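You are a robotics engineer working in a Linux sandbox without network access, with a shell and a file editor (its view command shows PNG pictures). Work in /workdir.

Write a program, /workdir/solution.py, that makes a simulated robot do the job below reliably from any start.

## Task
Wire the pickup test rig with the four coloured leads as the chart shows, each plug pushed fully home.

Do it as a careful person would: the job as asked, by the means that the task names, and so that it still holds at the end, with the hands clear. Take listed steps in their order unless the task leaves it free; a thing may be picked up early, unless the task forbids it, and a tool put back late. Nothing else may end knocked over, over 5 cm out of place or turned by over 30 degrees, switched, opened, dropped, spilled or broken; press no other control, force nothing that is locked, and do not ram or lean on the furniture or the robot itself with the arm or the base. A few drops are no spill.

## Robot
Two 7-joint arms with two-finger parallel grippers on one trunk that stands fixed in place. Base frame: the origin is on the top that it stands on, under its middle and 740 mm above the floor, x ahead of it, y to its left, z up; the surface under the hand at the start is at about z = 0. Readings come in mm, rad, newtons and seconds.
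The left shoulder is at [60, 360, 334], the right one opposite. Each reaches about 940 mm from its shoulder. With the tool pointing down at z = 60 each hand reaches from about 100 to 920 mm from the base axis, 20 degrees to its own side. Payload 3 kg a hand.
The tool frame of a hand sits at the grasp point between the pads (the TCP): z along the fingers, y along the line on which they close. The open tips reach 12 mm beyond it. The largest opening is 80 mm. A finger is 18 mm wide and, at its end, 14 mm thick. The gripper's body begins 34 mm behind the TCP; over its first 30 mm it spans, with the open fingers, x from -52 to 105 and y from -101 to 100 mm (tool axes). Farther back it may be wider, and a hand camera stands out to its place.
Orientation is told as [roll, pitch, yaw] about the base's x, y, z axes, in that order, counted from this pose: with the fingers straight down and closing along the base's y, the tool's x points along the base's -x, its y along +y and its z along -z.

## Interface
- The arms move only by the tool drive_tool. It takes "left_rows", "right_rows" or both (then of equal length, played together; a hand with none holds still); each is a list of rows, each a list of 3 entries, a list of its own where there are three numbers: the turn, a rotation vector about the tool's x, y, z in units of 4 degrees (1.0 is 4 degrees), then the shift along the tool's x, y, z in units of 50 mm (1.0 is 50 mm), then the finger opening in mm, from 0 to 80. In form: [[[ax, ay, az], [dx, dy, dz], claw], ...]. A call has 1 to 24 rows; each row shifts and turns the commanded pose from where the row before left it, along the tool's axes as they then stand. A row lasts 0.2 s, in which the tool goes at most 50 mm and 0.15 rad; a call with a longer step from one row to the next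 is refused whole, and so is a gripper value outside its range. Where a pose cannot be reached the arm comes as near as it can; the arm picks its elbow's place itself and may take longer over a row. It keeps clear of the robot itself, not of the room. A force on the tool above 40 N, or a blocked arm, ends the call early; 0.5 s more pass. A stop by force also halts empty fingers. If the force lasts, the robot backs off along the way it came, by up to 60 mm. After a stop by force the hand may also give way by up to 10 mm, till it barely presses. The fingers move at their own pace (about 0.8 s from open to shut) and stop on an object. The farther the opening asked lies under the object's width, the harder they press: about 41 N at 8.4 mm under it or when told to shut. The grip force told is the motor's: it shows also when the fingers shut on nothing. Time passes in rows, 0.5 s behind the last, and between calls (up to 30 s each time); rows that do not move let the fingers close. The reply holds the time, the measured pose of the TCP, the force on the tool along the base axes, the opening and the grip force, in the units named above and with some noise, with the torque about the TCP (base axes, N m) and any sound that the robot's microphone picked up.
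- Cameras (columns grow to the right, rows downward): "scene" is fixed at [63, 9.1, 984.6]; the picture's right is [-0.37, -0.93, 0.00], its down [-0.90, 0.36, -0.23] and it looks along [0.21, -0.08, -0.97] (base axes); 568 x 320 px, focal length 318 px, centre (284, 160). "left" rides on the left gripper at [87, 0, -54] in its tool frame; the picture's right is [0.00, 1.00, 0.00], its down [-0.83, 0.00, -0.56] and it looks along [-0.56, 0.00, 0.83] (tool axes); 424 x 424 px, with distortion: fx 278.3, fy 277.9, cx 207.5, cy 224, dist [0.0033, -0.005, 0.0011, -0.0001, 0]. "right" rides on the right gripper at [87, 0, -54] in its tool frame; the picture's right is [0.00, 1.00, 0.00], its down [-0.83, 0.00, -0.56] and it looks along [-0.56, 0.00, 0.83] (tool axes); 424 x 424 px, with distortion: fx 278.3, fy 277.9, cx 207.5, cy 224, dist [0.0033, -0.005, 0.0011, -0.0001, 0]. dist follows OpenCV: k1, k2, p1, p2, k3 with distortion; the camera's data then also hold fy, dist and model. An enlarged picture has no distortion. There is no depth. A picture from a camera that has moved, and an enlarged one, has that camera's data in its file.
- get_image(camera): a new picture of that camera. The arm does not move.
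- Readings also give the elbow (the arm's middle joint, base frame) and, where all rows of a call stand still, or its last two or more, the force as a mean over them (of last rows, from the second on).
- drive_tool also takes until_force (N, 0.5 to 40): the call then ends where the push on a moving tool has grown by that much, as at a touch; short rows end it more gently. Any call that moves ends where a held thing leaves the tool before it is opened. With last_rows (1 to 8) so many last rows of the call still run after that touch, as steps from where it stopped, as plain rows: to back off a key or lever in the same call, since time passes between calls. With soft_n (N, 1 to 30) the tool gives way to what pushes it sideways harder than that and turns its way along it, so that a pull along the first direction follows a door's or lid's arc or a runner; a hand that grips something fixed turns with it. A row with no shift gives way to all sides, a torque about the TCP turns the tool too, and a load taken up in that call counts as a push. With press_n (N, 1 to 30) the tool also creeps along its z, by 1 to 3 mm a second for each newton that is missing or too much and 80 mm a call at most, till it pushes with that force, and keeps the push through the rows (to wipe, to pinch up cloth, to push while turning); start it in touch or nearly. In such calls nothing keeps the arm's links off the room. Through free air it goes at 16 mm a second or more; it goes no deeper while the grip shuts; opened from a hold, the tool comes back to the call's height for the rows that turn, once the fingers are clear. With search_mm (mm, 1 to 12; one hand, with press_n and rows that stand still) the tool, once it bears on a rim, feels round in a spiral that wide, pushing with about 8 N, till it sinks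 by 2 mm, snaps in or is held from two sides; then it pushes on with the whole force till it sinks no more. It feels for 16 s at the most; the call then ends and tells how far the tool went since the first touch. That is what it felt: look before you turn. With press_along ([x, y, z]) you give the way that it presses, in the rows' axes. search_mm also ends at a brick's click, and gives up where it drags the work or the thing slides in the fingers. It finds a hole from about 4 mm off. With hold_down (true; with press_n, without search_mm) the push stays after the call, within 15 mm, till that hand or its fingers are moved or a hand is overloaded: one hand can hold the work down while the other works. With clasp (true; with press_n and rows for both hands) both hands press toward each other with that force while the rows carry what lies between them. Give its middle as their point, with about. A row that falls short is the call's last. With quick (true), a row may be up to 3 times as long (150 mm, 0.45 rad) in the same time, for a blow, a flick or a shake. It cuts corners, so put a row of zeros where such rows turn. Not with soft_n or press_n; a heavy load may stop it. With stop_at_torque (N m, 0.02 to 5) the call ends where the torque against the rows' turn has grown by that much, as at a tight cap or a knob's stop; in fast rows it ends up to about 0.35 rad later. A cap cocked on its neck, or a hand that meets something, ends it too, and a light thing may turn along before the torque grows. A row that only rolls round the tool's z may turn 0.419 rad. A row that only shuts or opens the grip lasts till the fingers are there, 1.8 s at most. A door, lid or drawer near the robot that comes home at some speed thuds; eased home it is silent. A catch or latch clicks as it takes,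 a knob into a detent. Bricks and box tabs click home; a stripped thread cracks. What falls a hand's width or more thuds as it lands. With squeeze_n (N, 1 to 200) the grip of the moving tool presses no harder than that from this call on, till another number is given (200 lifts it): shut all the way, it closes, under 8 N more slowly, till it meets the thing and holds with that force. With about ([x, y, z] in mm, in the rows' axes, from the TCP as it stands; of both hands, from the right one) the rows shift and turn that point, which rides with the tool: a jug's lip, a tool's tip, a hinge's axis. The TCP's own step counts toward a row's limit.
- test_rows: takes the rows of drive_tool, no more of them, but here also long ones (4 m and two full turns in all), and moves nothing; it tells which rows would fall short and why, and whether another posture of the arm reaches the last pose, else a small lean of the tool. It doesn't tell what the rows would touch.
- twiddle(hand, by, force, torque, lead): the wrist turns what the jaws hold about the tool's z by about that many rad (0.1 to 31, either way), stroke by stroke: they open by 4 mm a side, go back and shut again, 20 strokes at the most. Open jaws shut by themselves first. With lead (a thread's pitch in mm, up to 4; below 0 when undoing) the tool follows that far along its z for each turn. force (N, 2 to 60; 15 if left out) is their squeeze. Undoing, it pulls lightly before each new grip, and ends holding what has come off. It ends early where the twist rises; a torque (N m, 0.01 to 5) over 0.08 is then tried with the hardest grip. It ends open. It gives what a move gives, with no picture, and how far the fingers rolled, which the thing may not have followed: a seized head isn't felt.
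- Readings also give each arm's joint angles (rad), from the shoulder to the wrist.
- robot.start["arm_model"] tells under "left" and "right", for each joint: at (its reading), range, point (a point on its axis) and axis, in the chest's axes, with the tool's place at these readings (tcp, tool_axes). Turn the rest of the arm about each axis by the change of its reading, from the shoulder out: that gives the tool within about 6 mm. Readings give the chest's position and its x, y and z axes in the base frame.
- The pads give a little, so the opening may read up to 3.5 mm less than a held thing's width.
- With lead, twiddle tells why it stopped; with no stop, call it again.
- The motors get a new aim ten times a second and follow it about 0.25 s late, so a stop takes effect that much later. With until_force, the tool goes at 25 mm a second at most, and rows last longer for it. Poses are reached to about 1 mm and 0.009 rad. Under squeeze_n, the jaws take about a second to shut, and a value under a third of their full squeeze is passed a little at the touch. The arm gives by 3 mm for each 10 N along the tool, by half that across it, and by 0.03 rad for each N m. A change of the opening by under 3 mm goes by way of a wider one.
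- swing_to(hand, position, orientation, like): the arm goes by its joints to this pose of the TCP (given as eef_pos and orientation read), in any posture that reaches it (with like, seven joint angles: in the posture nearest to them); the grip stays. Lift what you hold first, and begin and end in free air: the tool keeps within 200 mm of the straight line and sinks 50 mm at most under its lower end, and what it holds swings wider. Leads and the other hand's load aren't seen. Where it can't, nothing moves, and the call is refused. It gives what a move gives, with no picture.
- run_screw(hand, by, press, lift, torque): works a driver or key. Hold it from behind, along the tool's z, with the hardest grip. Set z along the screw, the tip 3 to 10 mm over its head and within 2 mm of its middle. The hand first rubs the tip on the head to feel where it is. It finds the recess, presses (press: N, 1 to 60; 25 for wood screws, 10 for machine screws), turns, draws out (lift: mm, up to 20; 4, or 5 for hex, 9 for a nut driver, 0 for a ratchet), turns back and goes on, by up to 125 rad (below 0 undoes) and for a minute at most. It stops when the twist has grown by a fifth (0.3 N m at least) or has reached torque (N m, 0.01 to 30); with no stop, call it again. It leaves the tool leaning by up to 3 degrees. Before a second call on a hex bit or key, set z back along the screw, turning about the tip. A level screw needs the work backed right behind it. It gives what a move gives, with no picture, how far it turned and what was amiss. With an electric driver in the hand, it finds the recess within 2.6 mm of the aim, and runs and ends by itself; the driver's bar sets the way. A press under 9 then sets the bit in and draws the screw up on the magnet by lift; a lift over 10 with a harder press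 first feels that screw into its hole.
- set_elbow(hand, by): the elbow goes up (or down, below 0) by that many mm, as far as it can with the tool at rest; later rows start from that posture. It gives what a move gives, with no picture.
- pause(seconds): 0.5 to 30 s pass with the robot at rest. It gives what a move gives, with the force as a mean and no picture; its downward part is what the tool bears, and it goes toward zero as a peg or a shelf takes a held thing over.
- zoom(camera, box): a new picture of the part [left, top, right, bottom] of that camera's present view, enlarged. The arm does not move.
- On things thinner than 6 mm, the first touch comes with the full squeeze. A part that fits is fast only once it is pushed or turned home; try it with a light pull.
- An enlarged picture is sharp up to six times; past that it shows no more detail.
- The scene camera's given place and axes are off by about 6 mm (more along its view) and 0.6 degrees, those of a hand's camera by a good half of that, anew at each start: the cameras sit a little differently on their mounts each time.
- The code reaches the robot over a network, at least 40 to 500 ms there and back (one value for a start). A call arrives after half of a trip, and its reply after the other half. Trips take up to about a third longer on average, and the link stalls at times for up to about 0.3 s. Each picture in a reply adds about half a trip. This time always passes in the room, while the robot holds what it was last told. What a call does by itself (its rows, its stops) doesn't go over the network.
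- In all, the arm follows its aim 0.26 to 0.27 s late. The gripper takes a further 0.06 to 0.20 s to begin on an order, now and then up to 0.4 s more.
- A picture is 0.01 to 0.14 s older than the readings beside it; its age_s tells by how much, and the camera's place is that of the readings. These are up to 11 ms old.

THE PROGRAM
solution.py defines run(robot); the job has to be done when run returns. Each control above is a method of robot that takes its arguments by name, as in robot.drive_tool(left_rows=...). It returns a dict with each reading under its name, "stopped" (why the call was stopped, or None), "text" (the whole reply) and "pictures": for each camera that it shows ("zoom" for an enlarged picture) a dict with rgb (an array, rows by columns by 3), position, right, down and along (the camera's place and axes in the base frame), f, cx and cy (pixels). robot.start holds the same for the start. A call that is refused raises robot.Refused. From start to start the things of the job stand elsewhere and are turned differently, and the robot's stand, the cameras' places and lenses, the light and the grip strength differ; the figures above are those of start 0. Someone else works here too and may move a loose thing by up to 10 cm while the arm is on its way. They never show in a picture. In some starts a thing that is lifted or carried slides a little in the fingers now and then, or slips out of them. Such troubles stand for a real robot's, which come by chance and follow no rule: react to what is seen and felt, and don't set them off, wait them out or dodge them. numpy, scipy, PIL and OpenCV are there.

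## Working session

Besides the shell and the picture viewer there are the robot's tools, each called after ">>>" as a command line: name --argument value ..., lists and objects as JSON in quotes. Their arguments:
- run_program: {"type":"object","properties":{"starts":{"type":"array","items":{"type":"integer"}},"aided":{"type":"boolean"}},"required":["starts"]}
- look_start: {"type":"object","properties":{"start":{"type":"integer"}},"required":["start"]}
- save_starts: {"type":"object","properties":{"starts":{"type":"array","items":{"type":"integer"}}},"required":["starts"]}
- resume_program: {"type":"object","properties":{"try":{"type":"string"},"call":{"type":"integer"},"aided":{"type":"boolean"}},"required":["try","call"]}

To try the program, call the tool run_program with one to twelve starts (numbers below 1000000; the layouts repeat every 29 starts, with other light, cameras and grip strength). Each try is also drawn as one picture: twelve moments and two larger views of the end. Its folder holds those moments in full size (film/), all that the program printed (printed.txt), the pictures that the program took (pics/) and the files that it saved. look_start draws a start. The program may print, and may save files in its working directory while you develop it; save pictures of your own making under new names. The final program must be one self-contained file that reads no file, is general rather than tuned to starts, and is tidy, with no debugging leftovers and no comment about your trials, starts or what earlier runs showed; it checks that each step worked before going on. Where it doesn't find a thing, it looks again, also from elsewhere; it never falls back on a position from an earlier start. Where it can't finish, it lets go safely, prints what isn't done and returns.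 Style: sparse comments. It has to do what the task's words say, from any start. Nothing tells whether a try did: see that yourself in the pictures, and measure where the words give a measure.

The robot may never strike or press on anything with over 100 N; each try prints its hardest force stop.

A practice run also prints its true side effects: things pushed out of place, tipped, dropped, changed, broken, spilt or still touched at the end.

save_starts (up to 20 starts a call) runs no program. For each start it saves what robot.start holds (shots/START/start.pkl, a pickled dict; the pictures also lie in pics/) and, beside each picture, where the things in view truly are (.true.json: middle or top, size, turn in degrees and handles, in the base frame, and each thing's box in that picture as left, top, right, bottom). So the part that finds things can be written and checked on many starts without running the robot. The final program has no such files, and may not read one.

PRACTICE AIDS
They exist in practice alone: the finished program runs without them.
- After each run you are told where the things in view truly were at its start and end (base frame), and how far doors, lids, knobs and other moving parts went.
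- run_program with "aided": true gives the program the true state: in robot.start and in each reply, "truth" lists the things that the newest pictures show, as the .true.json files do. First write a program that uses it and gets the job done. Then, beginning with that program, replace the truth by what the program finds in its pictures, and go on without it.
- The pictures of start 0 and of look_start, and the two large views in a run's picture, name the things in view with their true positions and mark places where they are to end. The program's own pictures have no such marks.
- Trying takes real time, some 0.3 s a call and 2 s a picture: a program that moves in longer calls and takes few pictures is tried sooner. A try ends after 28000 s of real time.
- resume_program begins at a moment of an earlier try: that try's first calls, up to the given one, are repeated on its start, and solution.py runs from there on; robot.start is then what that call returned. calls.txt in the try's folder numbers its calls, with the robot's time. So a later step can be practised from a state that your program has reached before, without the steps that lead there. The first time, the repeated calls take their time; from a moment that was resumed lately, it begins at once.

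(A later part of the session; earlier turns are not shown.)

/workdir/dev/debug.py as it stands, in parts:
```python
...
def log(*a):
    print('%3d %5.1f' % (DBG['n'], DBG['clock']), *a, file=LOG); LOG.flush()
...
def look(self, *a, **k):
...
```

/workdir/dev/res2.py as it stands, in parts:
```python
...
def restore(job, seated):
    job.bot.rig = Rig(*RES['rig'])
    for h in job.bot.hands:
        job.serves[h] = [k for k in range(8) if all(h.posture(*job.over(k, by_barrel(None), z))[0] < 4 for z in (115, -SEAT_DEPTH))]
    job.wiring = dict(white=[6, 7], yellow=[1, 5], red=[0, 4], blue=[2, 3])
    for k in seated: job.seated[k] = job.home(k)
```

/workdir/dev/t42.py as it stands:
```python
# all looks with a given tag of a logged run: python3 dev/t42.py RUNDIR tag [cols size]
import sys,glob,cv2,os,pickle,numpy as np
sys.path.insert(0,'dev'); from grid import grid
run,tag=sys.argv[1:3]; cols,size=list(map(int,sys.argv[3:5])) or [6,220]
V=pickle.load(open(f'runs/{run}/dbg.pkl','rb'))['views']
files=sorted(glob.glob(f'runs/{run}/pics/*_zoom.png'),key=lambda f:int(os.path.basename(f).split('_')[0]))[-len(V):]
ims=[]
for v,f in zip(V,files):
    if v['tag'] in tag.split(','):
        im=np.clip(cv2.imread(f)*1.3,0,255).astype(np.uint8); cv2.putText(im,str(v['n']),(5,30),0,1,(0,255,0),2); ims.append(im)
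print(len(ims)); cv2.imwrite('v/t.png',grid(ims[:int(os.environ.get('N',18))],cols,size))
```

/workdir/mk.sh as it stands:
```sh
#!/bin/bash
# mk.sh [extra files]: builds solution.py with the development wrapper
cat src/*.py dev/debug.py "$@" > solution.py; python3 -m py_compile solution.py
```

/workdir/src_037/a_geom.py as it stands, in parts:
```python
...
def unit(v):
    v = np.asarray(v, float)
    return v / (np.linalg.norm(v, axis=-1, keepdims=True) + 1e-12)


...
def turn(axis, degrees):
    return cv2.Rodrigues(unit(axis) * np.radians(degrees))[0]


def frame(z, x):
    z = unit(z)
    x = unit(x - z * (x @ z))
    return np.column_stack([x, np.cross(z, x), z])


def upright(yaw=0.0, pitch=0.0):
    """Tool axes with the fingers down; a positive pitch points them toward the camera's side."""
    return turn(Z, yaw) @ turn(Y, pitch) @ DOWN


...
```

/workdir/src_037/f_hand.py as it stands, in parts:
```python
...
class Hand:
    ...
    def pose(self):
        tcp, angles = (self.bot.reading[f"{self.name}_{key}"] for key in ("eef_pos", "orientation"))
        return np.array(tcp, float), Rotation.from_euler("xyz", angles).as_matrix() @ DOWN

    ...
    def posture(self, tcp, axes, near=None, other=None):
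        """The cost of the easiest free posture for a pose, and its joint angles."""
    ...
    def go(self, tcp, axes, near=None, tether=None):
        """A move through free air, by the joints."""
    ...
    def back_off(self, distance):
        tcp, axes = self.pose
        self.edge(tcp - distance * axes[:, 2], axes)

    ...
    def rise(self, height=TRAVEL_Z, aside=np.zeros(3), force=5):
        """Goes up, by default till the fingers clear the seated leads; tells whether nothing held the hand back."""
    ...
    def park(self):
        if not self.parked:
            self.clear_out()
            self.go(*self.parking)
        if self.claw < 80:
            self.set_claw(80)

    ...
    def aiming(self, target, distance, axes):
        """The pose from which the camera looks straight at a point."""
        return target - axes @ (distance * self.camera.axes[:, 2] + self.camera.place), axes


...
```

View /workdir/v/t.png

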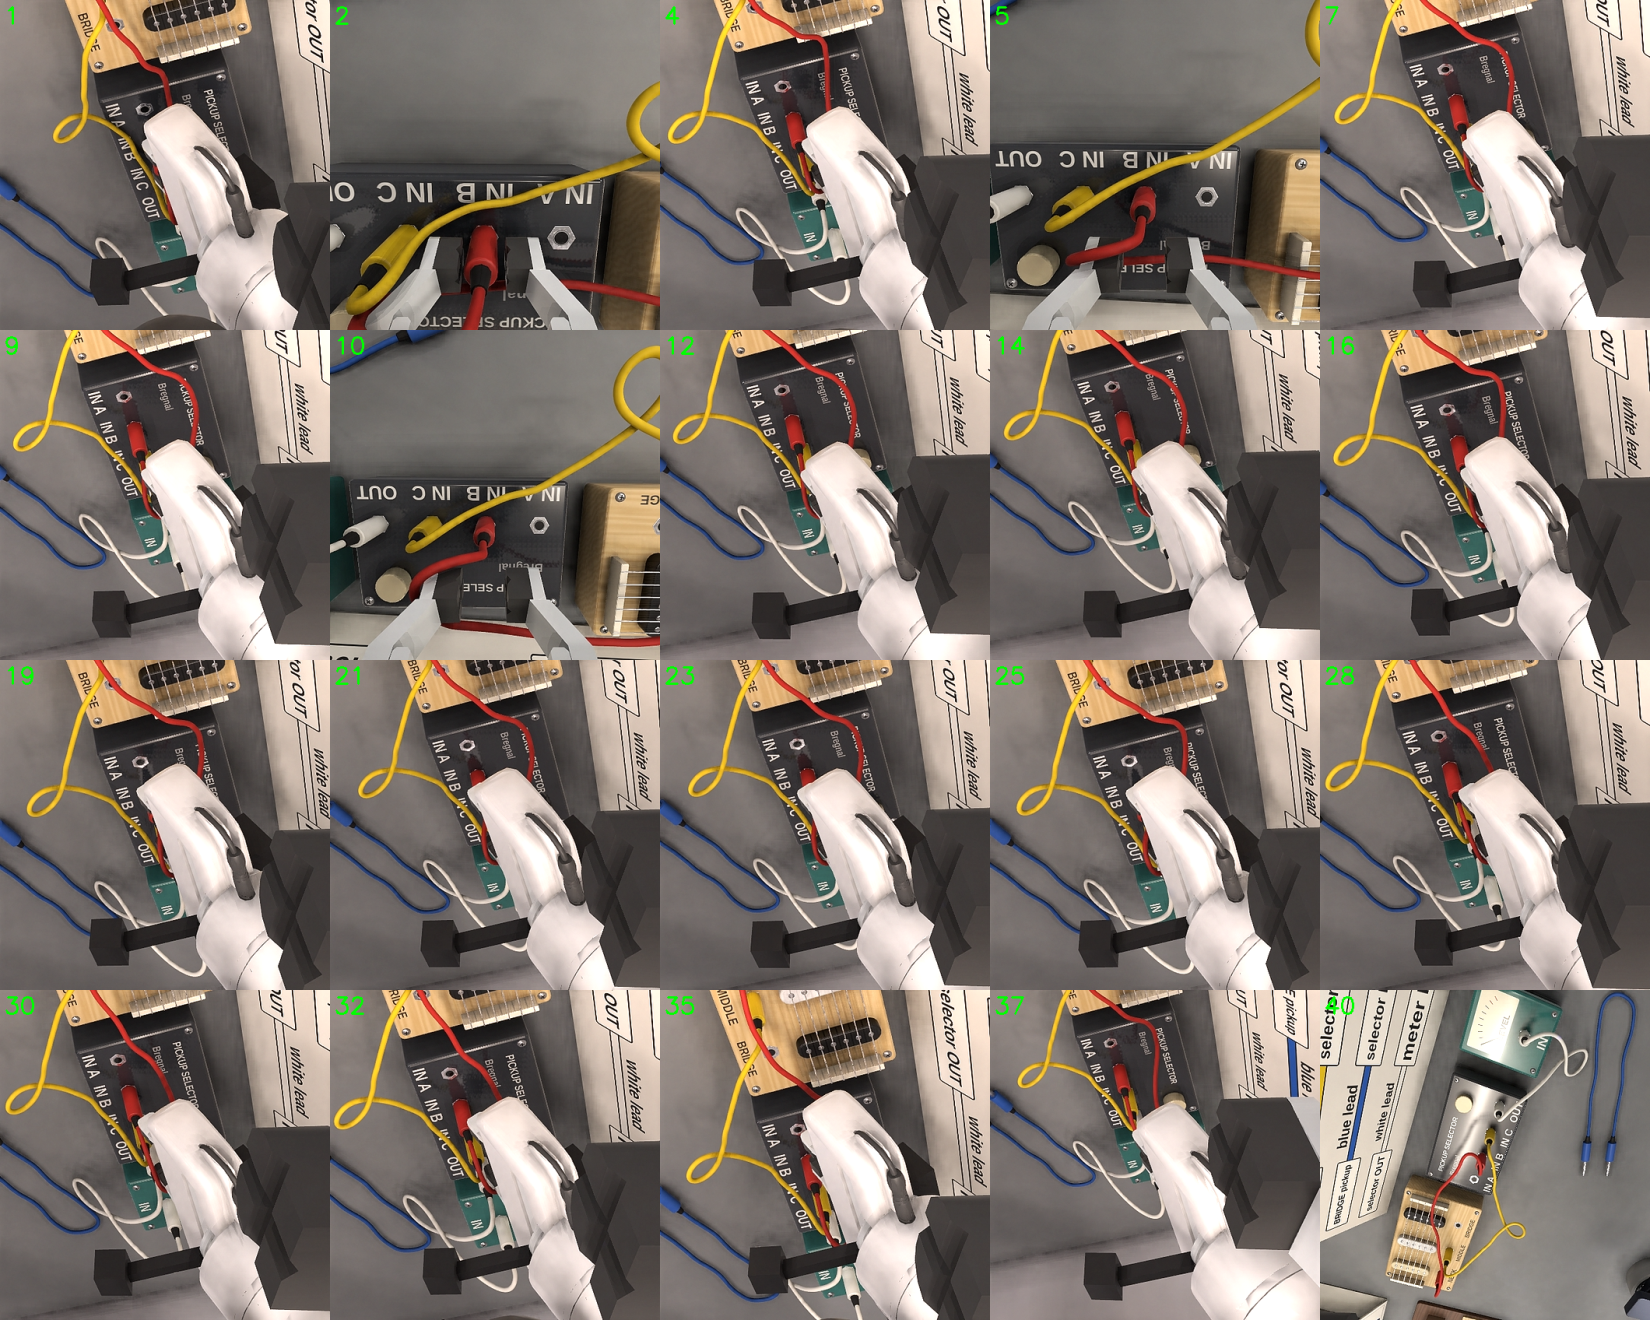

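```bash
cd /workdir; cat src/e_arm.py | sed -n 1,110p; cat src/a_geom.py | sed -n 1,104p
```

```text
ROOM_Y = 522.0
HAND_BALLS = 15
POST = np.array([[10, 0, z, 28] for z in range(100, 900, 40)] + [[10, 0, 10, 55], [45, 0, 75, 38]], float)


def apply(matrices, vectors):
    return (matrices @ vectors[..., None])[..., 0]


def angle_about(axis, u, v):
    return np.arctan2(np.cross(u, v) @ axis, (u * v).sum(-1) - (u @ axis) * (v @ axis))


def two_turns(first, second, u, v, sign):
    """The angles about two perpendicular axes, the second one turned first, that take u to v."""
    a, b = v @ first, u @ second
    rest = (u * u).sum(-1) - a ** 2 - b ** 2
    middle = np.column_stack([a, b, sign * np.sqrt(np.where(rest < 0, np.nan, rest))])
    middle = middle @ [first, second, np.cross(first, second)]
    return angle_about(first, middle, v), angle_about(second, u, middle)


def ball_gaps(these, those):
    apart = np.linalg.norm(these[..., None, :3] - those[..., None, :, :3], axis=-1)
    return (apart - these[..., None, 3] - those[..., None, :, 3]).min((-1, -2))


class Arm:
    """Where the joints put the links, and which joint angles give a pose of the tool."""

    def __init__(self, reading, name):
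        model, chest = reading["arm_model"][name], np.array(reading["chest axes"])
        self.zero = np.array(model["at"])
        self.low, self.high = np.array(model["range"]).T
        self.points, self.tcp = (reading["chest position"] + np.array(model[k]) @ chest for k in ("point", "tcp"))
        self.axes, self.tool = unit(np.array(model["axis"]) @ chest), (np.array(model["tool_axes"]) @ chest).T

    def turned(self, joint, angles):
        cross, angles = np.cross(np.eye(3), self.axes[joint]), angles[:, None, None]
        return np.eye(3) + np.sin(angles) * cross + (1 - np.cos(angles)) * (cross @ cross)

    def chain(self, q):
        """Joint points, joint axes, TCP and tool axes for rows of joint angles."""
        rotation, origin = np.tile(np.eye(3), (len(q), 1, 1)), np.zeros((len(q), 3))
        points, axes = [], []
        for joint, angles in enumerate((q - self.zero).T):
            points.append(origin + rotation @ self.points[joint])
            axes.append(rotation @ self.axes[joint])
            rotation = rotation @ self.turned(joint, angles)
            origin = points[-1] - rotation @ self.points[joint]
        return points, axes, origin + rotation @ self.tcp, rotation @ self.tool

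    def postures(self, tcp, tool):
        """The elbow-up postures for a pose, one for each small step of the last joint."""
        shoulder, elbow, wrist, flange = self.points[[0, 3, 4, 6]]
        t7 = np.linspace(self.low[6], self.high[6], 160) - self.zero[6]
        whole = tool @ self.tool.T
        r6 = whole @ self.turned(6, -t7)
        reach = shoulder - tcp - whole @ (flange - self.tcp) - r6 @ (wrist - flange)
        fore, upper = wrist - elbow, shoulder - elbow
        cosine = (fore @ fore + upper @ upper - (reach ** 2).sum(1)) / (2 * np.sqrt((fore @ fore) * (upper @ upper)))
        bend = angle_about(self.axes[3], fore, upper)
        t4 = bend - np.sign(bend) * np.arccos(np.where(abs(cosine) > 1, np.nan, cosine))
        found = []
        for wrist_sign, shoulder_sign in itertools.product((1, -1), repeat=2):
            t5, t6 = two_turns(*self.axes[4:6], apply(r6.transpose(0, 2, 1), reach),
                               self.turned(3, -t4) @ upper - fore, wrist_sign)
            r3 = r6 @ self.turned(5, -t6) @ self.turned(4, -t5) @ self.turned(3, -t4)
            t1, t2 = two_turns(*self.axes[:2], np.tile(self.axes[2], (len(t7), 1)), r3 @ self.axes[2], shoulder_sign)
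            t3 = angle_about(self.axes[2], self.axes[3], self.turned(1, -t2) @ self.turned(0, -t1) @ r3 @ self.axes[3])
            found.append(np.column_stack([t1, t2, t3, t4, t5, t6, t7]))
        q = np.vstack(found) + self.zero
        # With the upper arm upright, the first and third joints stand in for each other.
        erect = (abs(q[:, 1]) < 0.15) & (abs(q[:, 1] * np.sin(q[:, 2])) < 0.03)
        q[erect, :3] = np.column_stack([q[:, 0] + q[:, 2], q[:, 1] * np.cos(q[:, 2]), 0 * q[:, 2]])[erect]
        q = (q - self.low) % (2 * np.pi) + self.low
        return q[((q > self.low + 0.05) & (q < self.high - 0.05)).all(1) & (abs(q[:, 2]) < 1.3)]

    def strain(self, q):
        """A cost for postures with the elbow or forearm twisted, the wrist straight or a joint near its end."""
        ends = np.maximum(0.3 - np.minimum(q - self.low, self.high - q), 0)
        return (2 * q[:, 2] ** 2 + 0.5 * q[:, 4] ** 2 + 60 * (ends ** 2).sum(1)
                + 6 * np.maximum(0.5 - q[:, 5], 0) ** 2)

    def balls(self, q):
        """The arm as balls (x, y, z, radius): eight from the base to the upper arm, seven on to the wrist, the hand."""
        p, axis, tcp, tool = self.chain(q)
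        balls = [(p[0] * [1, 1, 0.1] - 35 * X, 115), (p[0] * [1, 1, 0.35], 88), (p[0] * [1, 1, 0.65], 82)]
        balls += [(p[0] + d * axis[1], 62) for d in (-68, 68)] + [(p[0] + t * (p[2] - p[0]), 62) for t in (.3, .6, .85)]
        forearm = axis[4] * np.sign(((p[3] - p[4]) * axis[4]).sum(1, keepdims=True))
        balls += [(p[3] + d * axis[3], 58) for d in (-55, 55)] + [(p[4] + d * forearm, 62) for d in (300, 200, 100)]
        balls += [(p[4] + d * axis[5], 55) for d in (-50, 50)]
        balls += [(tcp + tool @ place, r) for place, r in (
            ([0, 0, -207], 55), ([0, 0, -140], 48), ([0, -72, -66], 34), ([0, 72, -66], 34), ([-15, 0, -66], 38),
            ([94, 0, -67], 22), ([0, 0, -10], 24))]
        return np.stack([np.column_stack([place, np.full(len(q), r)]) for place, r in balls], 1)

    def clearance(self, q, others, rig):
        """The least gap to the room, to the arm's own upper parts and to other balls."""
        balls = self.balls(q)
        places, radii = balls[:, 5:, :3], balls[:, 5:, 3]
        room = np.minimum(ROOM_Y - abs(places[..., 1]), places[..., 2] + 25)
        if rig:
            room = np.minimum(room, rig.distance(places) + 25)
            back = (CHART_FOOT - rig.to_rig(places)[..., 0]) * 0.85 + places[..., 2] * 0.52
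            room = np.minimum(room, np.maximum(back, places[..., 2] - CHART_TOP))
        return np.min([(room - radii).min(1), ball_gaps(balls[:, HAND_BALLS:], balls[:, :8]),
                       ball_gaps(balls[:, 5:], others)], 0)
"""Wires the pickup test rig as its chart shows.

One hand lifts a plug by its shaft, the other takes it by the barrel and pushes it into the socket.
Lengths are in mm, in the base frame unless said otherwise.
"""
import collections
import contextlib
import functools
import heapq
import itertools

import cv2
import numpy as np
from PIL import Image, ImageDraw, ImageFont
from scipy.optimize import least_squares, linear_sum_assignment
from scipy.spatial.transform import Rotation

X, Y, Z = np.eye(3)
DOWN = np.diag([-1.0, 1.0, -1.0])

# The plug along its axis, counted from its middle toward the tip.
TIP, BARREL_FRONT, BARREL_REAR, TAIL = 36.0, 8.0, -26.0, -36.0
BARREL_MIDDLE, BARREL_R, SHAFT_R, RELIEF_R, CABLE_R = -9.0, 7.0, 3.2, 4.3, 2.2
CABLE_LENGTH, CABLE_STEP = 400.0, 6.0
COLOURS = ["white", "yellow", "red", "blue"]

# The rig in its own frame: x away from the robot, y along the row of sockets.
SOCKET_NAMES = ["NECK pickup", "MIDDLE pickup", "BRIDGE pickup", "selector IN A", "selector IN B", "selector IN C",
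                "selector OUT", "meter IN"]
SOCKET_Z, HOME_Z = 43.0, 51.0
SOCKET_Y = np.array([220.0, 160, 100, 3, -39, -81, -123, -220])
# The three boxes, then the pickups and the knob that stand on them.
RIG_BOXES = np.array([
    [[-31, 54, 0], [101, 266, 44]], [[-35, -145, 0], [76, 25, 44]], [[-35, -266, 0], [74, -174, 44]],
    [[22, 58, 0], [96, 262, 58]], [[35, -127, 0], [65, -97, 64]]], float)
CHART_FOOT, CHART_TOP = 85.0, 285.0


class Trouble(Exception):
    """A step did not work out."""


class Refusal(Trouble):
    """The robot would not make a move."""


def unit(v):
    v = np.asarray(v, float)
    return v / (np.linalg.norm(v, axis=-1, keepdims=True) + 1e-12)


def spin(vector):
    return Rotation.from_rotvec(vector).as_matrix()


def turn(axis, degrees):
    return cv2.Rodrigues(unit(axis) * np.radians(degrees))[0]


def frame(z, x):
    z = unit(z)
    x = unit(x - z * (x @ z))
    return np.column_stack([x, np.cross(z, x), z])


def upright(yaw=0.0, pitch=0.0):
    """Tool axes with the fingers down; a positive pitch points them toward the camera's side."""
    return turn(Z, yaw) @ turn(Y, pitch) @ DOWN


def angle_between(a, b):
    return np.degrees(np.linalg.norm(Rotation.from_matrix(a.T @ b).as_rotvec()))


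def box_distance(points, boxes):
    gap = np.maximum(boxes[:, 0] - points[..., None, :], points[..., None, :] - boxes[:, 1])
    return (np.linalg.norm(np.maximum(gap, 0), axis=-1) + np.minimum(gap.max(-1), 0)).min(-1)


def segment_distance(points, a, b):
    t = np.clip((points - a) @ (b - a) / ((b - a) @ (b - a)), 0, 1)
    return np.linalg.norm(points - a - t[..., None] * (b - a), axis=-1)


def hand_boxes(gap):
    """The hand in its tool frame; the first six boxes are the fingers."""
    g = gap / 2
    finger = [[[-9, g, -7], [9, g + 14, 11.8]], [[-10, g + 5, -20], [10, g + 20, -7]],
              [[-11, g + 9, -36], [11, g + 26, -20]]]
    other = [[[a[0], -b[1], a[2]], [b[0], -a[1], b[2]]] for a, b in finger]
    body = [[[-23, -101, -105], [23, 101, -35]], [[-52, -17, -88], [-23, 17, -43]],
            [[76, -14, -86], [112, 14, -49]], [[23, -10, -100], [90, 10, -72]], [[-44, -44, -260], [44, 44, -105]]]
    return np.array(finger + other + body, float)


def surface_points(boxes, step=8.0):
    points = []
    for low, high in boxes:
        axes = [np.linspace(a, b, int(np.ceil((b - a) / step)) + 1) for a, b in zip(low, high)]
        grid = np.stack(np.meshgrid(*axes), -1).reshape(-1, 3)
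        points.append(grid[((grid == low) | (grid == high)).any(1)])
    return np.vstack(points)
```

```bash
cd /workdir; cat > dev/x8.py <<'EOF'
def main(job):
    restore(job, [6, 7, 1, 5, 0, 4])
    hand = next(h for h in job.bot.hands if not h.parked)
    hand.claw = 20.0
    o = hand.other
    o.go(*o.aiming(np.array([420., -158, 125]), 230, upright(0, -15)))
    o.look(hand.pose[0] + 20 * Z, 60); hand.look(hand.pose[0] + 15 * Z, 45)
    hand.back_off(35)
    o.look(hand.pose[0] + 20 * Z, 60); hand.look(hand.pose[0] + 15 * Z, 45)
    hand.rise(aside=-25 * X)
    o.look(hand.pose[0] + 10 * Z, 60); hand.look(hand.pose[0] + 15 * Z, 45)
    hand.rise()
    o.look(hand.pose[0] + 10 * Z, 60); hand.look(hand.pose[0] + 15 * Z, 45)
    for yaw, pitch in ((180, 30), (180, 10), (150, 30), (-150, 30), (120, 30), (-120, 20), (90, 30), (-90, 20)):
        with contextlib.suppress(Trouble):
            o.go(*o.aiming(hand.pose[0] + 10 * Z, 260, upright(yaw, pitch)))
            o.look(hand.pose[0] + 10 * Z, 60)
EOF
./mk.sh dev/res2.py dev/x8.py
```

```text
(no output)
```

>>> resume_program --try "045_start1061" --call 297 --aided true

```text
start 1061: the program ran to its end; ended at 502 s after 2 calls; force stops 0; side effects: rig red lead is still touched; rig yellow lead is still touched; picture: runs/047_start1061/film.png
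truly, at the start (base frame, mm): red patch lead middle [190.0, 58.0, 5.0]; red jack plug middle [154.0, -71.0, 8.0], turned 10.0 degrees; red jack plug middle [207.0, -74.0, 7.0], turned -174.0 degrees; yellow patch lead middle [302.0, 127.0, 3.0]; yellow jack plug middle [317.0, -7.0, 7.0], turned -111.0 degrees; yellow jack plug middle [354.0, 0.0, 7.0], turned -126.0 degrees; blue patch lead middle [276.0, -334.0, 3.0]; blue jack plug middle [210.0, -214.0, 7.0], turned 11.0 degrees; blue jack plug middle [248.0, -200.0, 7.0], turned 5.0 degrees; white patch lead middle [358.0, -304.0, 24.0]; white jack plug middle [305.0, -186.0, 7.0], turned -158.0 degrees; white jack plug middle [343.0, -171.0, 7.0], turned -157.0 degrees; wiring chart middle [617.0, -187.0, 133.0], turned -93.0 degrees
truly, at the end (base frame, mm): red patch lead middle [420.0, -68.0, 85.0]; red jack plug middle [410.0, -159.0, 51.0], turned 50.0 degrees; red jack plug middle [410.0, 100.0, 51.0], turned 90.0 degrees; yellow patch lead middle [380.0, -86.0, 77.0]; yellow jack plug middle [410.0, 40.0, 51.0], turned 94.0 degrees; yellow jack plug middle [410.0, -201.0, 51.0], turned 127.0 degrees; blue patch lead middle [276.0, -334.0, 3.0]; blue jack plug middle [210.0, -214.0, 7.0], turned 11.0 degrees; blue jack plug middle [248.0, -200.0, 7.0], turned 5.0 degrees; white patch lead middle [366.0, -320.0, 68.0]; white jack plug middle [410.0, -243.0, 51.0], turned 93.0 degrees; wiring chart middle [617.0, -187.0, 133.0], turned -93.0 degrees
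s))
    ~~~~~~~~~~~~~~~~~~~~~~~~~~~~~~^^^^^
  File "solution.py", line 1802, in main
    o.go(*o.aiming(np.array([420., -158, 125]), 230, upright(0, -15)))
    ~~~~^^^^^^^^^^^^^^^^^^^^^^^^^^^^^^^^^^^^^^^^^^^^^^^^^^^^^^^^^^^^^^
  File "solution.py", line 835, in go
    raise Trouble(f"the {self.name} arm cannot reach {tcp.round()}")
<run_path>.Trouble: the left arm cannot reach [ 343. -157.  246.]
```

```bash
cd /workdir; cat > dev/x8.py <<'EOF'
def view_from(o, target, direction):
    best = []
    for dist in (220, 270, 330):
        for roll in range(0, 360, 30):
            z = unit(direction)
            cam = frame(z, turn(z, roll) @ np.cross(z, Z))
            axes = cam @ o.camera.axes.T
            pose = o.aiming(target, dist, axes)
            if pose[0][2] > 130: best.append((o.posture(*pose)[0] + dist / 100, dist, roll, pose))
    best.sort(key=lambda b: b[0])
    for b in best[:3]:
        if b[0] < np.inf:
            with contextlib.suppress(Trouble):
                o.go(*b[3]); return True
def main(job):
    restore(job, [6, 7, 1, 5, 0, 4])
    hand = next(h for h in job.bot.hands if not h.parked)
    hand.claw = 20.0
    o = hand.other
    view_from(o, np.array([420., -158, 125]), [1, -0.3, -0.35])
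    o.look(hand.pose[0] + 20 * Z, 60); hand.look(hand.pose[0] + 15 * Z, 45)
    hand.back_off(35)
    o.look(hand.pose[0] + 20 * Z, 60); hand.look(hand.pose[0] + 15 * Z, 45)
    hand.rise(aside=-25 * X)
    o.look(hand.pose[0] + 10 * Z, 60); hand.look(hand.pose[0] + 15 * Z, 45)
    hand.rise()
    o.look(hand.pose[0] + 10 * Z, 60); hand.look(hand.pose[0] + 15 * Z, 45)
    for d in ([1, 0, -0.2], [1, 0.5, -0.3], [1, -1, -0.35], [0, -1, -0.3], [-0.25, -1, -0.3]):
        if view_from(o, hand.pose[0] + 10 * Z, d): o.look(hand.pose[0] + 10 * Z, 60)
EOF
./mk.sh dev/res2.py dev/x8.py
```

```text
(no output)
```

>>> resume_program --try "045_start1061" --call 297 --aided true

```text
start 1061: the program ran to its end; ended at 559 s after 36 calls; force stops 0; side effects: rig red lead is still touched; picture: runs/048_start1061/film.png
truly, at the start (base frame, mm): red patch lead middle [190.0, 58.0, 5.0]; red jack plug middle [154.0, -71.0, 8.0], turned 10.0 degrees; red jack plug middle [207.0, -74.0, 7.0], turned -174.0 degrees; yellow patch lead middle [302.0, 127.0, 3.0]; yellow jack plug middle [317.0, -7.0, 7.0], turned -111.0 degrees; yellow jack plug middle [354.0, 0.0, 7.0], turned -126.0 degrees; blue patch lead middle [276.0, -334.0, 3.0]; blue jack plug middle [210.0, -214.0, 7.0], turned 11.0 degrees; blue jack plug middle [248.0, -200.0, 7.0], turned 5.0 degrees; white patch lead middle [358.0, -304.0, 24.0]; white jack plug middle [305.0, -186.0, 7.0], turned -158.0 degrees; white jack plug middle [343.0, -171.0, 7.0], turned -157.0 degrees; wiring chart middle [617.0, -187.0, 133.0], turned -93.0 degrees
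truly, at the end (base frame, mm): red patch lead middle [432.0, -63.0, 114.0]; red jack plug middle [410.0, -159.0, 51.0], turned 51.0 degrees; red jack plug middle [410.0, 100.0, 51.0], turned 91.0 degrees; yellow patch lead middle [369.0, -78.0, 93.0]; yellow jack plug middle [410.0, 40.0, 51.0], turned 94.0 degrees; yellow jack plug middle [410.0, -201.0, 51.0], turned 127.0 degrees; blue patch lead middle [276.0, -334.0, 3.0]; blue jack plug middle [210.0, -214.0, 7.0], turned 11.0 degrees; blue jack plug middle [248.0, -200.0, 7.0], turned 5.0 degrees; white patch lead middle [366.0, -320.0, 68.0]; white jack plug middle [410.0, -340.0, 51.0], turned 138.0 degrees; white jack plug middle [410.0, -243.0, 51.0], turned 93.0 degrees; wiring chart middle [617.0, -187.0, 133.0], turned -93.0 degrees; pickup cover middle [385.0, 305.0, 17.0], turned -90.0 degrees; pole piece board middle [325.0, 305.0, 7.0], turned -90.0 degrees
Not done: the blue plug in BRIDGE pickup, the blue plug in selector IN A.
{}
```

```bash
cd /workdir; N=20 python3 dev/t42.py 048_start1061 main 4 420; cut -c1-200 runs/048_start1061/log.txt | grep ' r '
```

```text
13
  5 509.4      . r 0 swing err [0.1 0.3 0.2] [ 425.2 -157.8  104. ] F [ 0.  -0.6 -0.2] g 19.9 q [0.4 0.2 0.1 2.4 0.2 0.9 0.3]
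  8 511.5      . r 9 {'until_force': 5} [ 419.7 -157.9  123.8] F [ 0.8  0.  -3.3] g 19.7 q [0.4 0.2 0.1 2.4 0.2 0.9 0.3] stopped in row 3 (right hand): the force on the tool changed by as much as was 
 11 512.9      . r 7 {'until_force': 5} [ 419.7 -157.8  125.6] F [ 0.2  0.2 -0.6] g 19.8 q [0.4 0.2 0.1 2.4 0.2 0.9 0.3] stopped in row 1 (right hand): the force on the tool changed by as much as was 
 12 514.3      . r 7 {'until_force': 5} [ 419.5 -157.9  136.3] F [ 0.7  0.9 -1.8] g 19.6 q [0.4 0.1 0.1 2.4 0.2 1.  0.3] stopped in row 2 (right hand): the force on the tool changed by as much as was 
```

View /workdir/v/t.png

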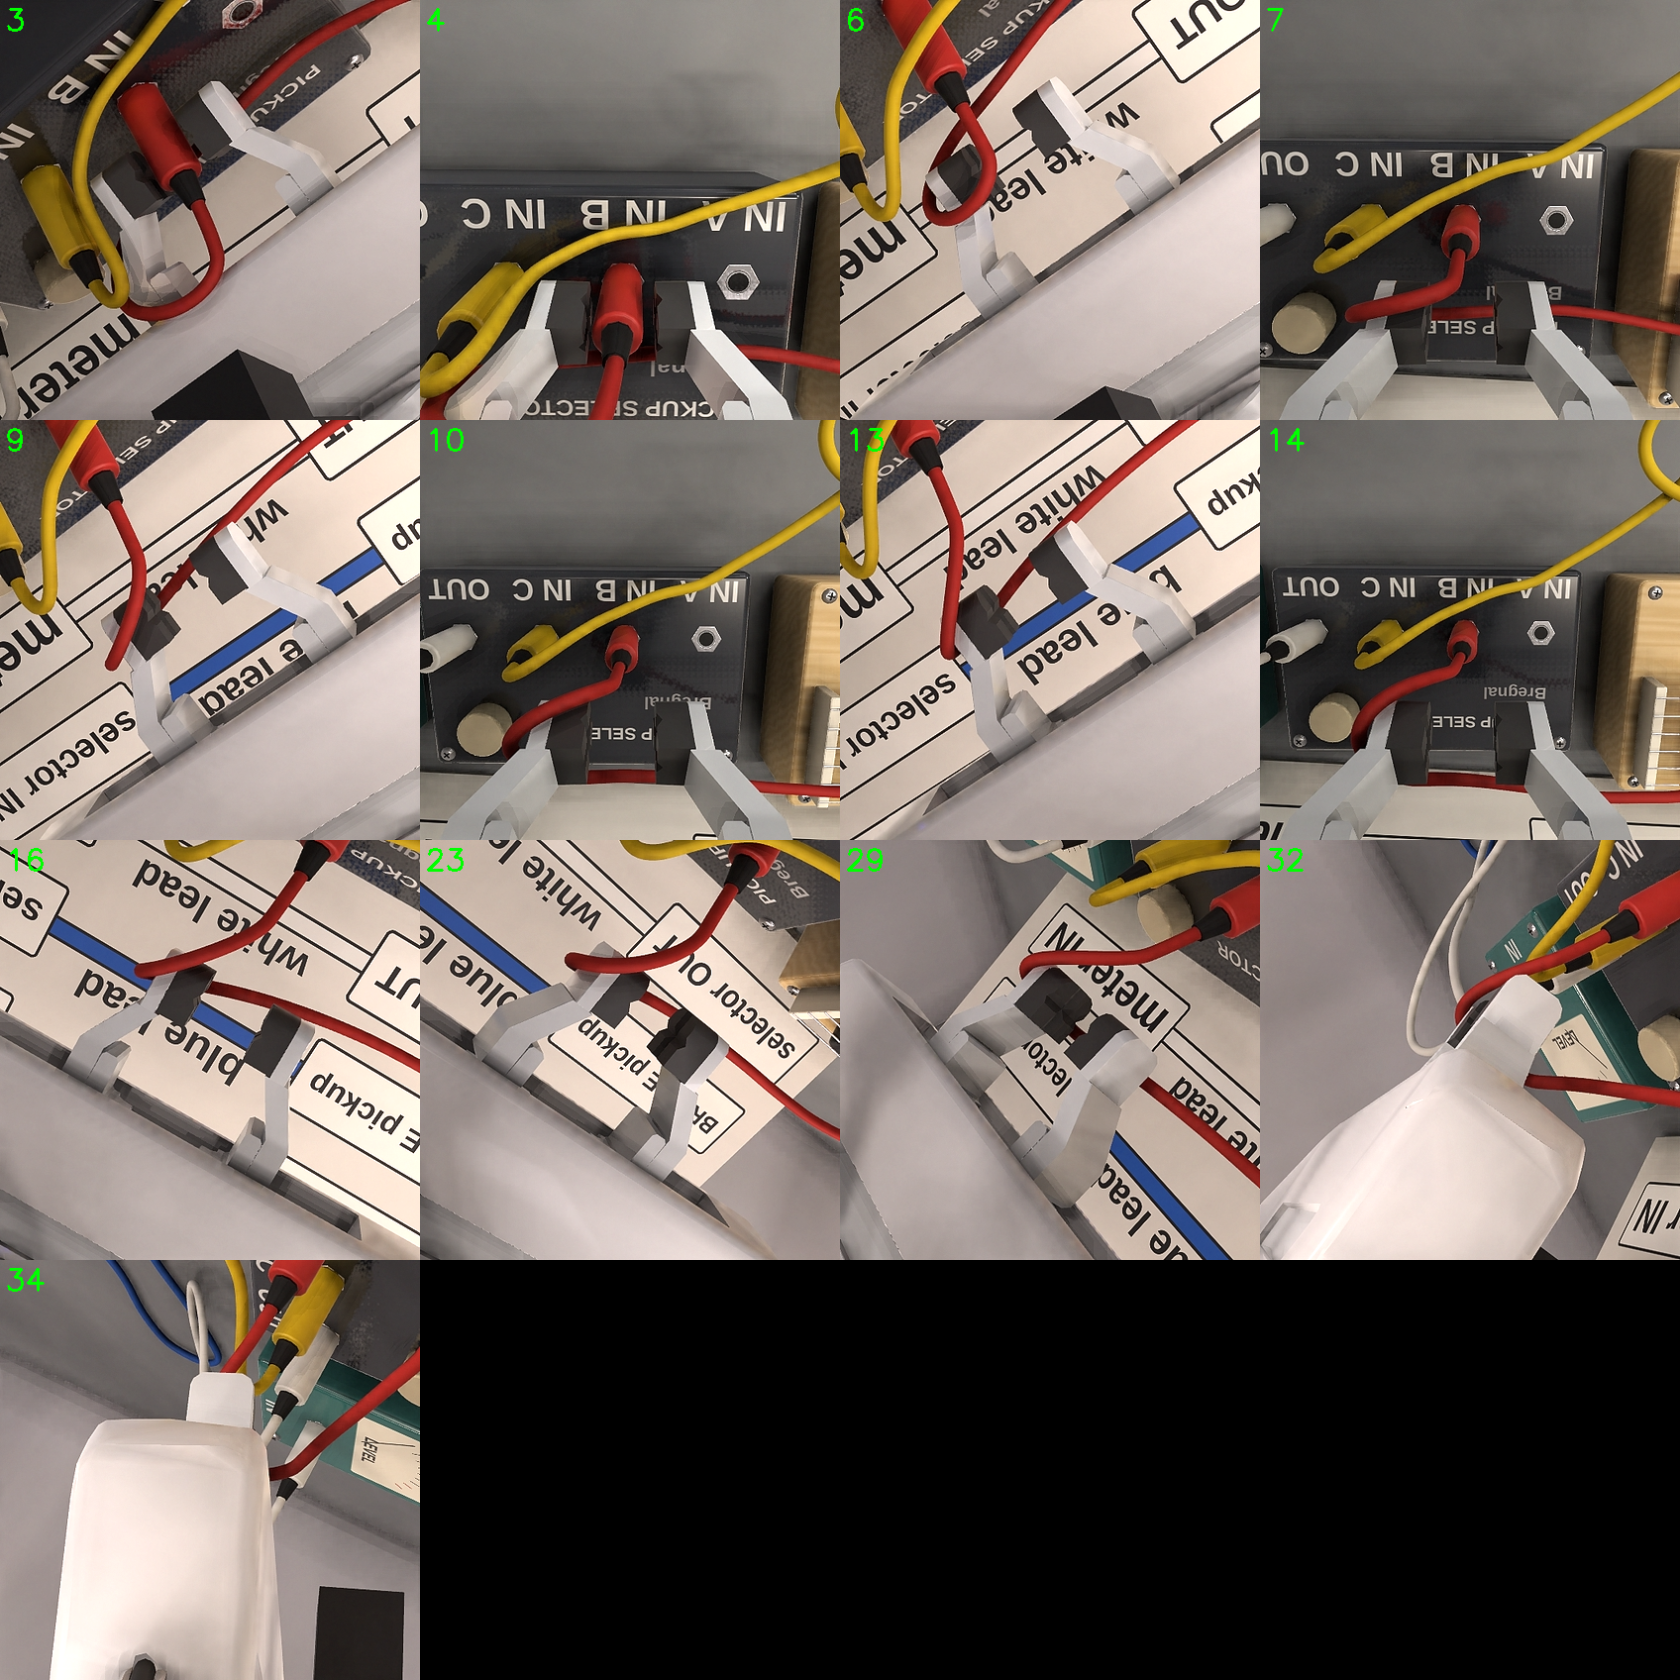

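```bash
cd /workdir; cat > dev/x9.py <<'EOF'
def main(job):
    restore(job, [6, 7, 1, 5, 0, 4])
    hand = next(h for h in job.bot.hands if not h.parked)
    o = hand.other
    log(hand.pose[0], hand.gap, hand.force)
    view_from(o, hand.pose[0] + 10 * Z, [1, -0.3, -0.35])
    def looks():
        o.look(hand.pose[0] + 10 * Z, 90); hand.look(hand.pose[0] + 15 * Z, 70)
    looks()
    _shift = Hand.shift
    def shift(self, *a, **k):
        r = _shift(self, *a, **k)
        looks()
        return r
    Hand.shift = shift
    hand.rise(force=25)
    o.park()
    with contextlib.suppress(Trouble):
        hand.go(*hand.parking)
    looks()
EOF
sed -n '1,/^def main/p' dev/x8.py | head -n -1 > dev/vf.py; ./mk.sh dev/res2.py dev/vf.py dev/x9.py
```

```text
(no output)
```

>>> resume_program --try "045_start1061" --call 323 --aided true

```text
start 1061: the program ran to its end; ended at 557 s after 15 calls; force stops 2, the hardest at 50 N; side effects: rig red lead is still touched; picture: runs/049_start1061/film.png
truly, at the start (base frame, mm): red patch lead middle [190.0, 58.0, 5.0]; red jack plug middle [154.0, -71.0, 8.0], turned 10.0 degrees; red jack plug middle [207.0, -74.0, 7.0], turned -174.0 degrees; yellow patch lead middle [302.0, 127.0, 3.0]; yellow jack plug middle [317.0, -7.0, 7.0], turned -111.0 degrees; yellow jack plug middle [354.0, 0.0, 7.0], turned -126.0 degrees; blue patch lead middle [276.0, -334.0, 3.0]; blue jack plug middle [210.0, -214.0, 7.0], turned 11.0 degrees; blue jack plug middle [248.0, -200.0, 7.0], turned 5.0 degrees; white patch lead middle [358.0, -304.0, 24.0]; white jack plug middle [305.0, -186.0, 7.0], turned -158.0 degrees; white jack plug middle [343.0, -171.0, 7.0], turned -157.0 degrees; wiring chart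 middle [617.0, -187.0, 133.0], turned -93.0 degrees
truly, at the end (base frame, mm): red patch lead middle [441.0, -80.0, 175.0]; red jack plug middle [445.0, -174.0, 171.0], turned 90.0 degrees; red jack plug middle [410.0, 99.0, 51.0], turned 90.0 degrees; yellow patch lead middle [377.0, -82.0, 81.0]; yellow jack plug middle [410.0, 40.0, 51.0], turned 94.0 degrees; yellow jack plug middle [410.0, -201.0, 51.0], turned 130.0 degrees; blue patch lead middle [276.0, -334.0, 3.0]; blue jack plug middle [210.0, -214.0, 7.0], turned 11.0 degrees; blue jack plug middle [248.0, -200.0, 7.0], turned 5.0 degrees; white patch lead middle [366.0, -320.0, 68.0]; white jack plug middle [410.0, -340.0, 51.0], turned 138.0 degrees; white jack plug middle [410.0, -243.0, 51.0], turned 93.0 degrees; wiring chart middle [617.0, -187.0, 133.0], turned -93.0 degrees
Not done: the blue plug in BRIDGE pickup, the blue plug in selector IN A.
{}
```

```bash
cd /workdir; N=20 python3 dev/t42.py 049_start1061 looks 4 400; cut -c1-330 runs/049_start1061/log.txt | grep -v 'look\| l '
```

```text
6
  0   0.0 [ 394.8 -163.   118.4] 48.3 [  5.6  11.  -14.3]
  5 547.5      . r 8 {'until_force': 25} [ 395.2 -158.3  123.5] F [  6.5   8.9 -16.5] g 51.2 q [0.4 0.1 0.1 2.5 0.2 0.9 0.3] stopped in row 3 (right hand): the force on the tool passed its limit at 47 N (the readings are from after the stop)
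 11 556.7      . r 0 swing err [  18.   151.5 -262.7] [ 438.  -178.5  237.3] F [ -3.6  24.3 -10.7] g 45.5 q [ 0.3 -0.1  0.1  2.4  0.2  1.1 -0.5] heard: pop stopped (right hand): the force on the tool passed its limit at 50 N (the readings are from after the stop)
 13 556.7 real 56
```

View /workdir/v/t.png

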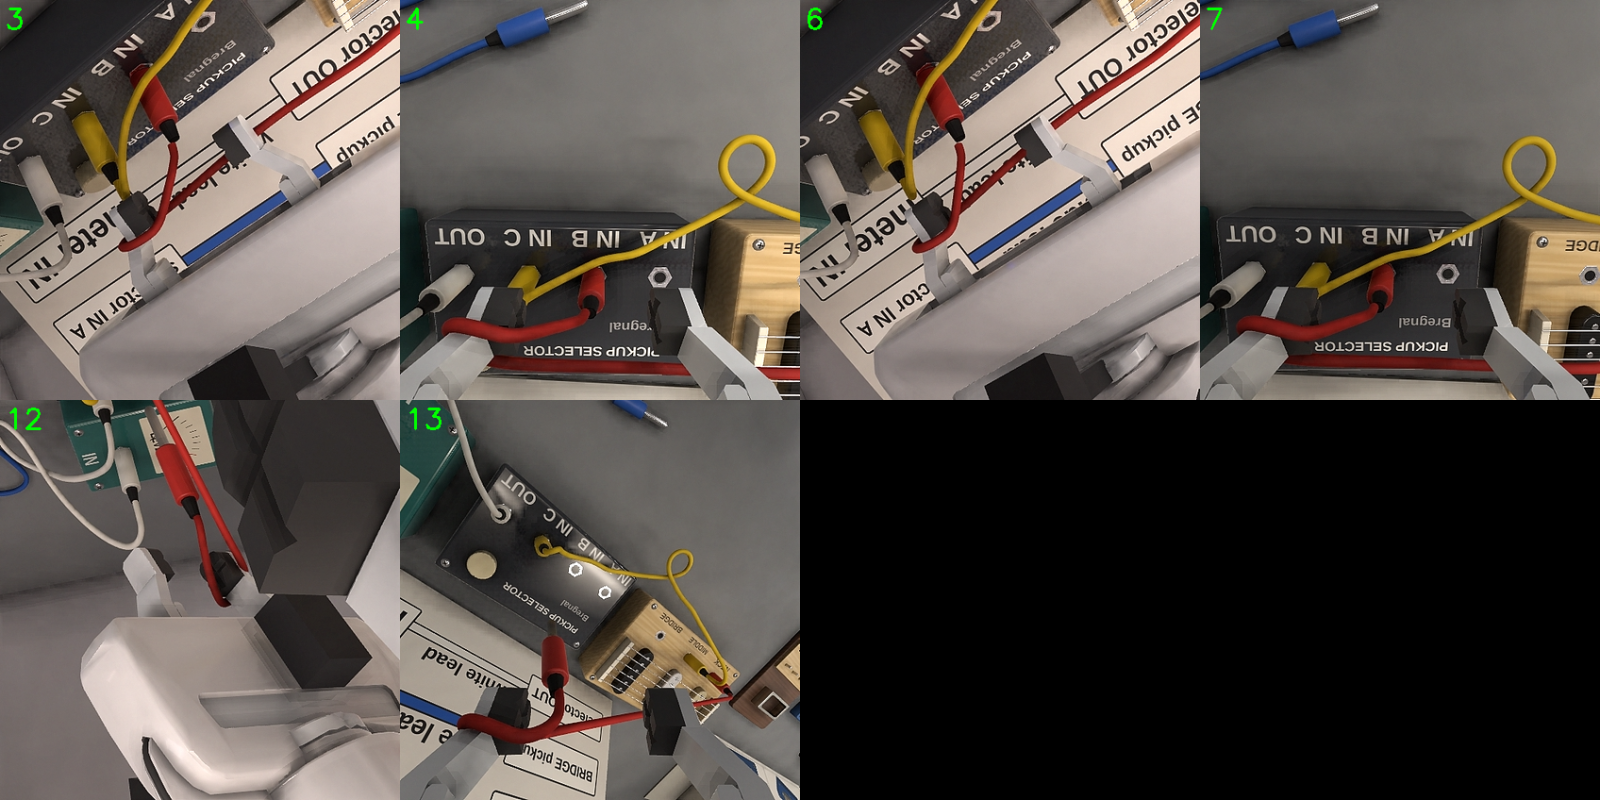

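```bash
cd /workdir
cat > dev/t43.py <<'EOF'
import glob,re
tot=0
for f in sorted(glob.glob('runs/0[2-4]*/log.txt')):
    if f[5:8]<'023' or f[5:8]>'044': continue
    L=open(f).read().split('\n')
    for i,l in enumerate(L):
        if '> push_home' in l:
            tot+=1
            j=i+1
            while j<len(L) and '> ' not in L[j][8:14]: j+=1
            seg=L[i+1:j]
            st=[s for s in seg if 'until_force' in s and 'stopped' in s]
            if st:
                print(f[5:-8],l[:9],l.split()[3],l.split()[-2:],len(st))
                for s in seg:
                    if 'until_force' in s or ' 1  [' in s: print('       ',re.sub(r' q \[[^]]*\]','',s)[15:125].replace("'until_force'",'uf'))
print(tot)
EOF
python3 dev/t43.py > /tmp/o.txt; grep -v '^   ' /tmp/o.txt; wc /tmp/o.txt
```

```text
023_start7 438 795.0 push_home ['4', 'False]'] 15
023_start7 545 991.4 push_home ['4', 'False]'] 1
024_start5  98 187.9 push_home ['7', 'False]'] 1
024_start5 327 595.5 push_home ['4', 'False]'] 4
026_start5 336 627.4 push_home ['4', 'False]'] 4
029_start46 294 509.7 push_home ['4', 'False]'] 3
029_start50 393 641.4 push_home ['7', 'False]'] 2
035_start1002 174 273.0 push_home ['7', 'False]'] 1
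035_start1003 420 886.1 push_home ['4', 'False]'] 4
035_start1007 158 274.7 push_home ['7', 'True]'] 1
035_start1012 316 642.8 push_home ['5', 'False]'] 4
036_start1020 707 1083. push_home ['4', 'False]'] 11
036_start1021 304 540.9 push_home ['4', 'False]'] 8
036_start1023 365 517.2 push_home ['7', 'False]'] 1
036_start1026 310 444.1 push_home ['7', 'False]'] 2
544
  154  2649 12451 /tmp/o.txt
```

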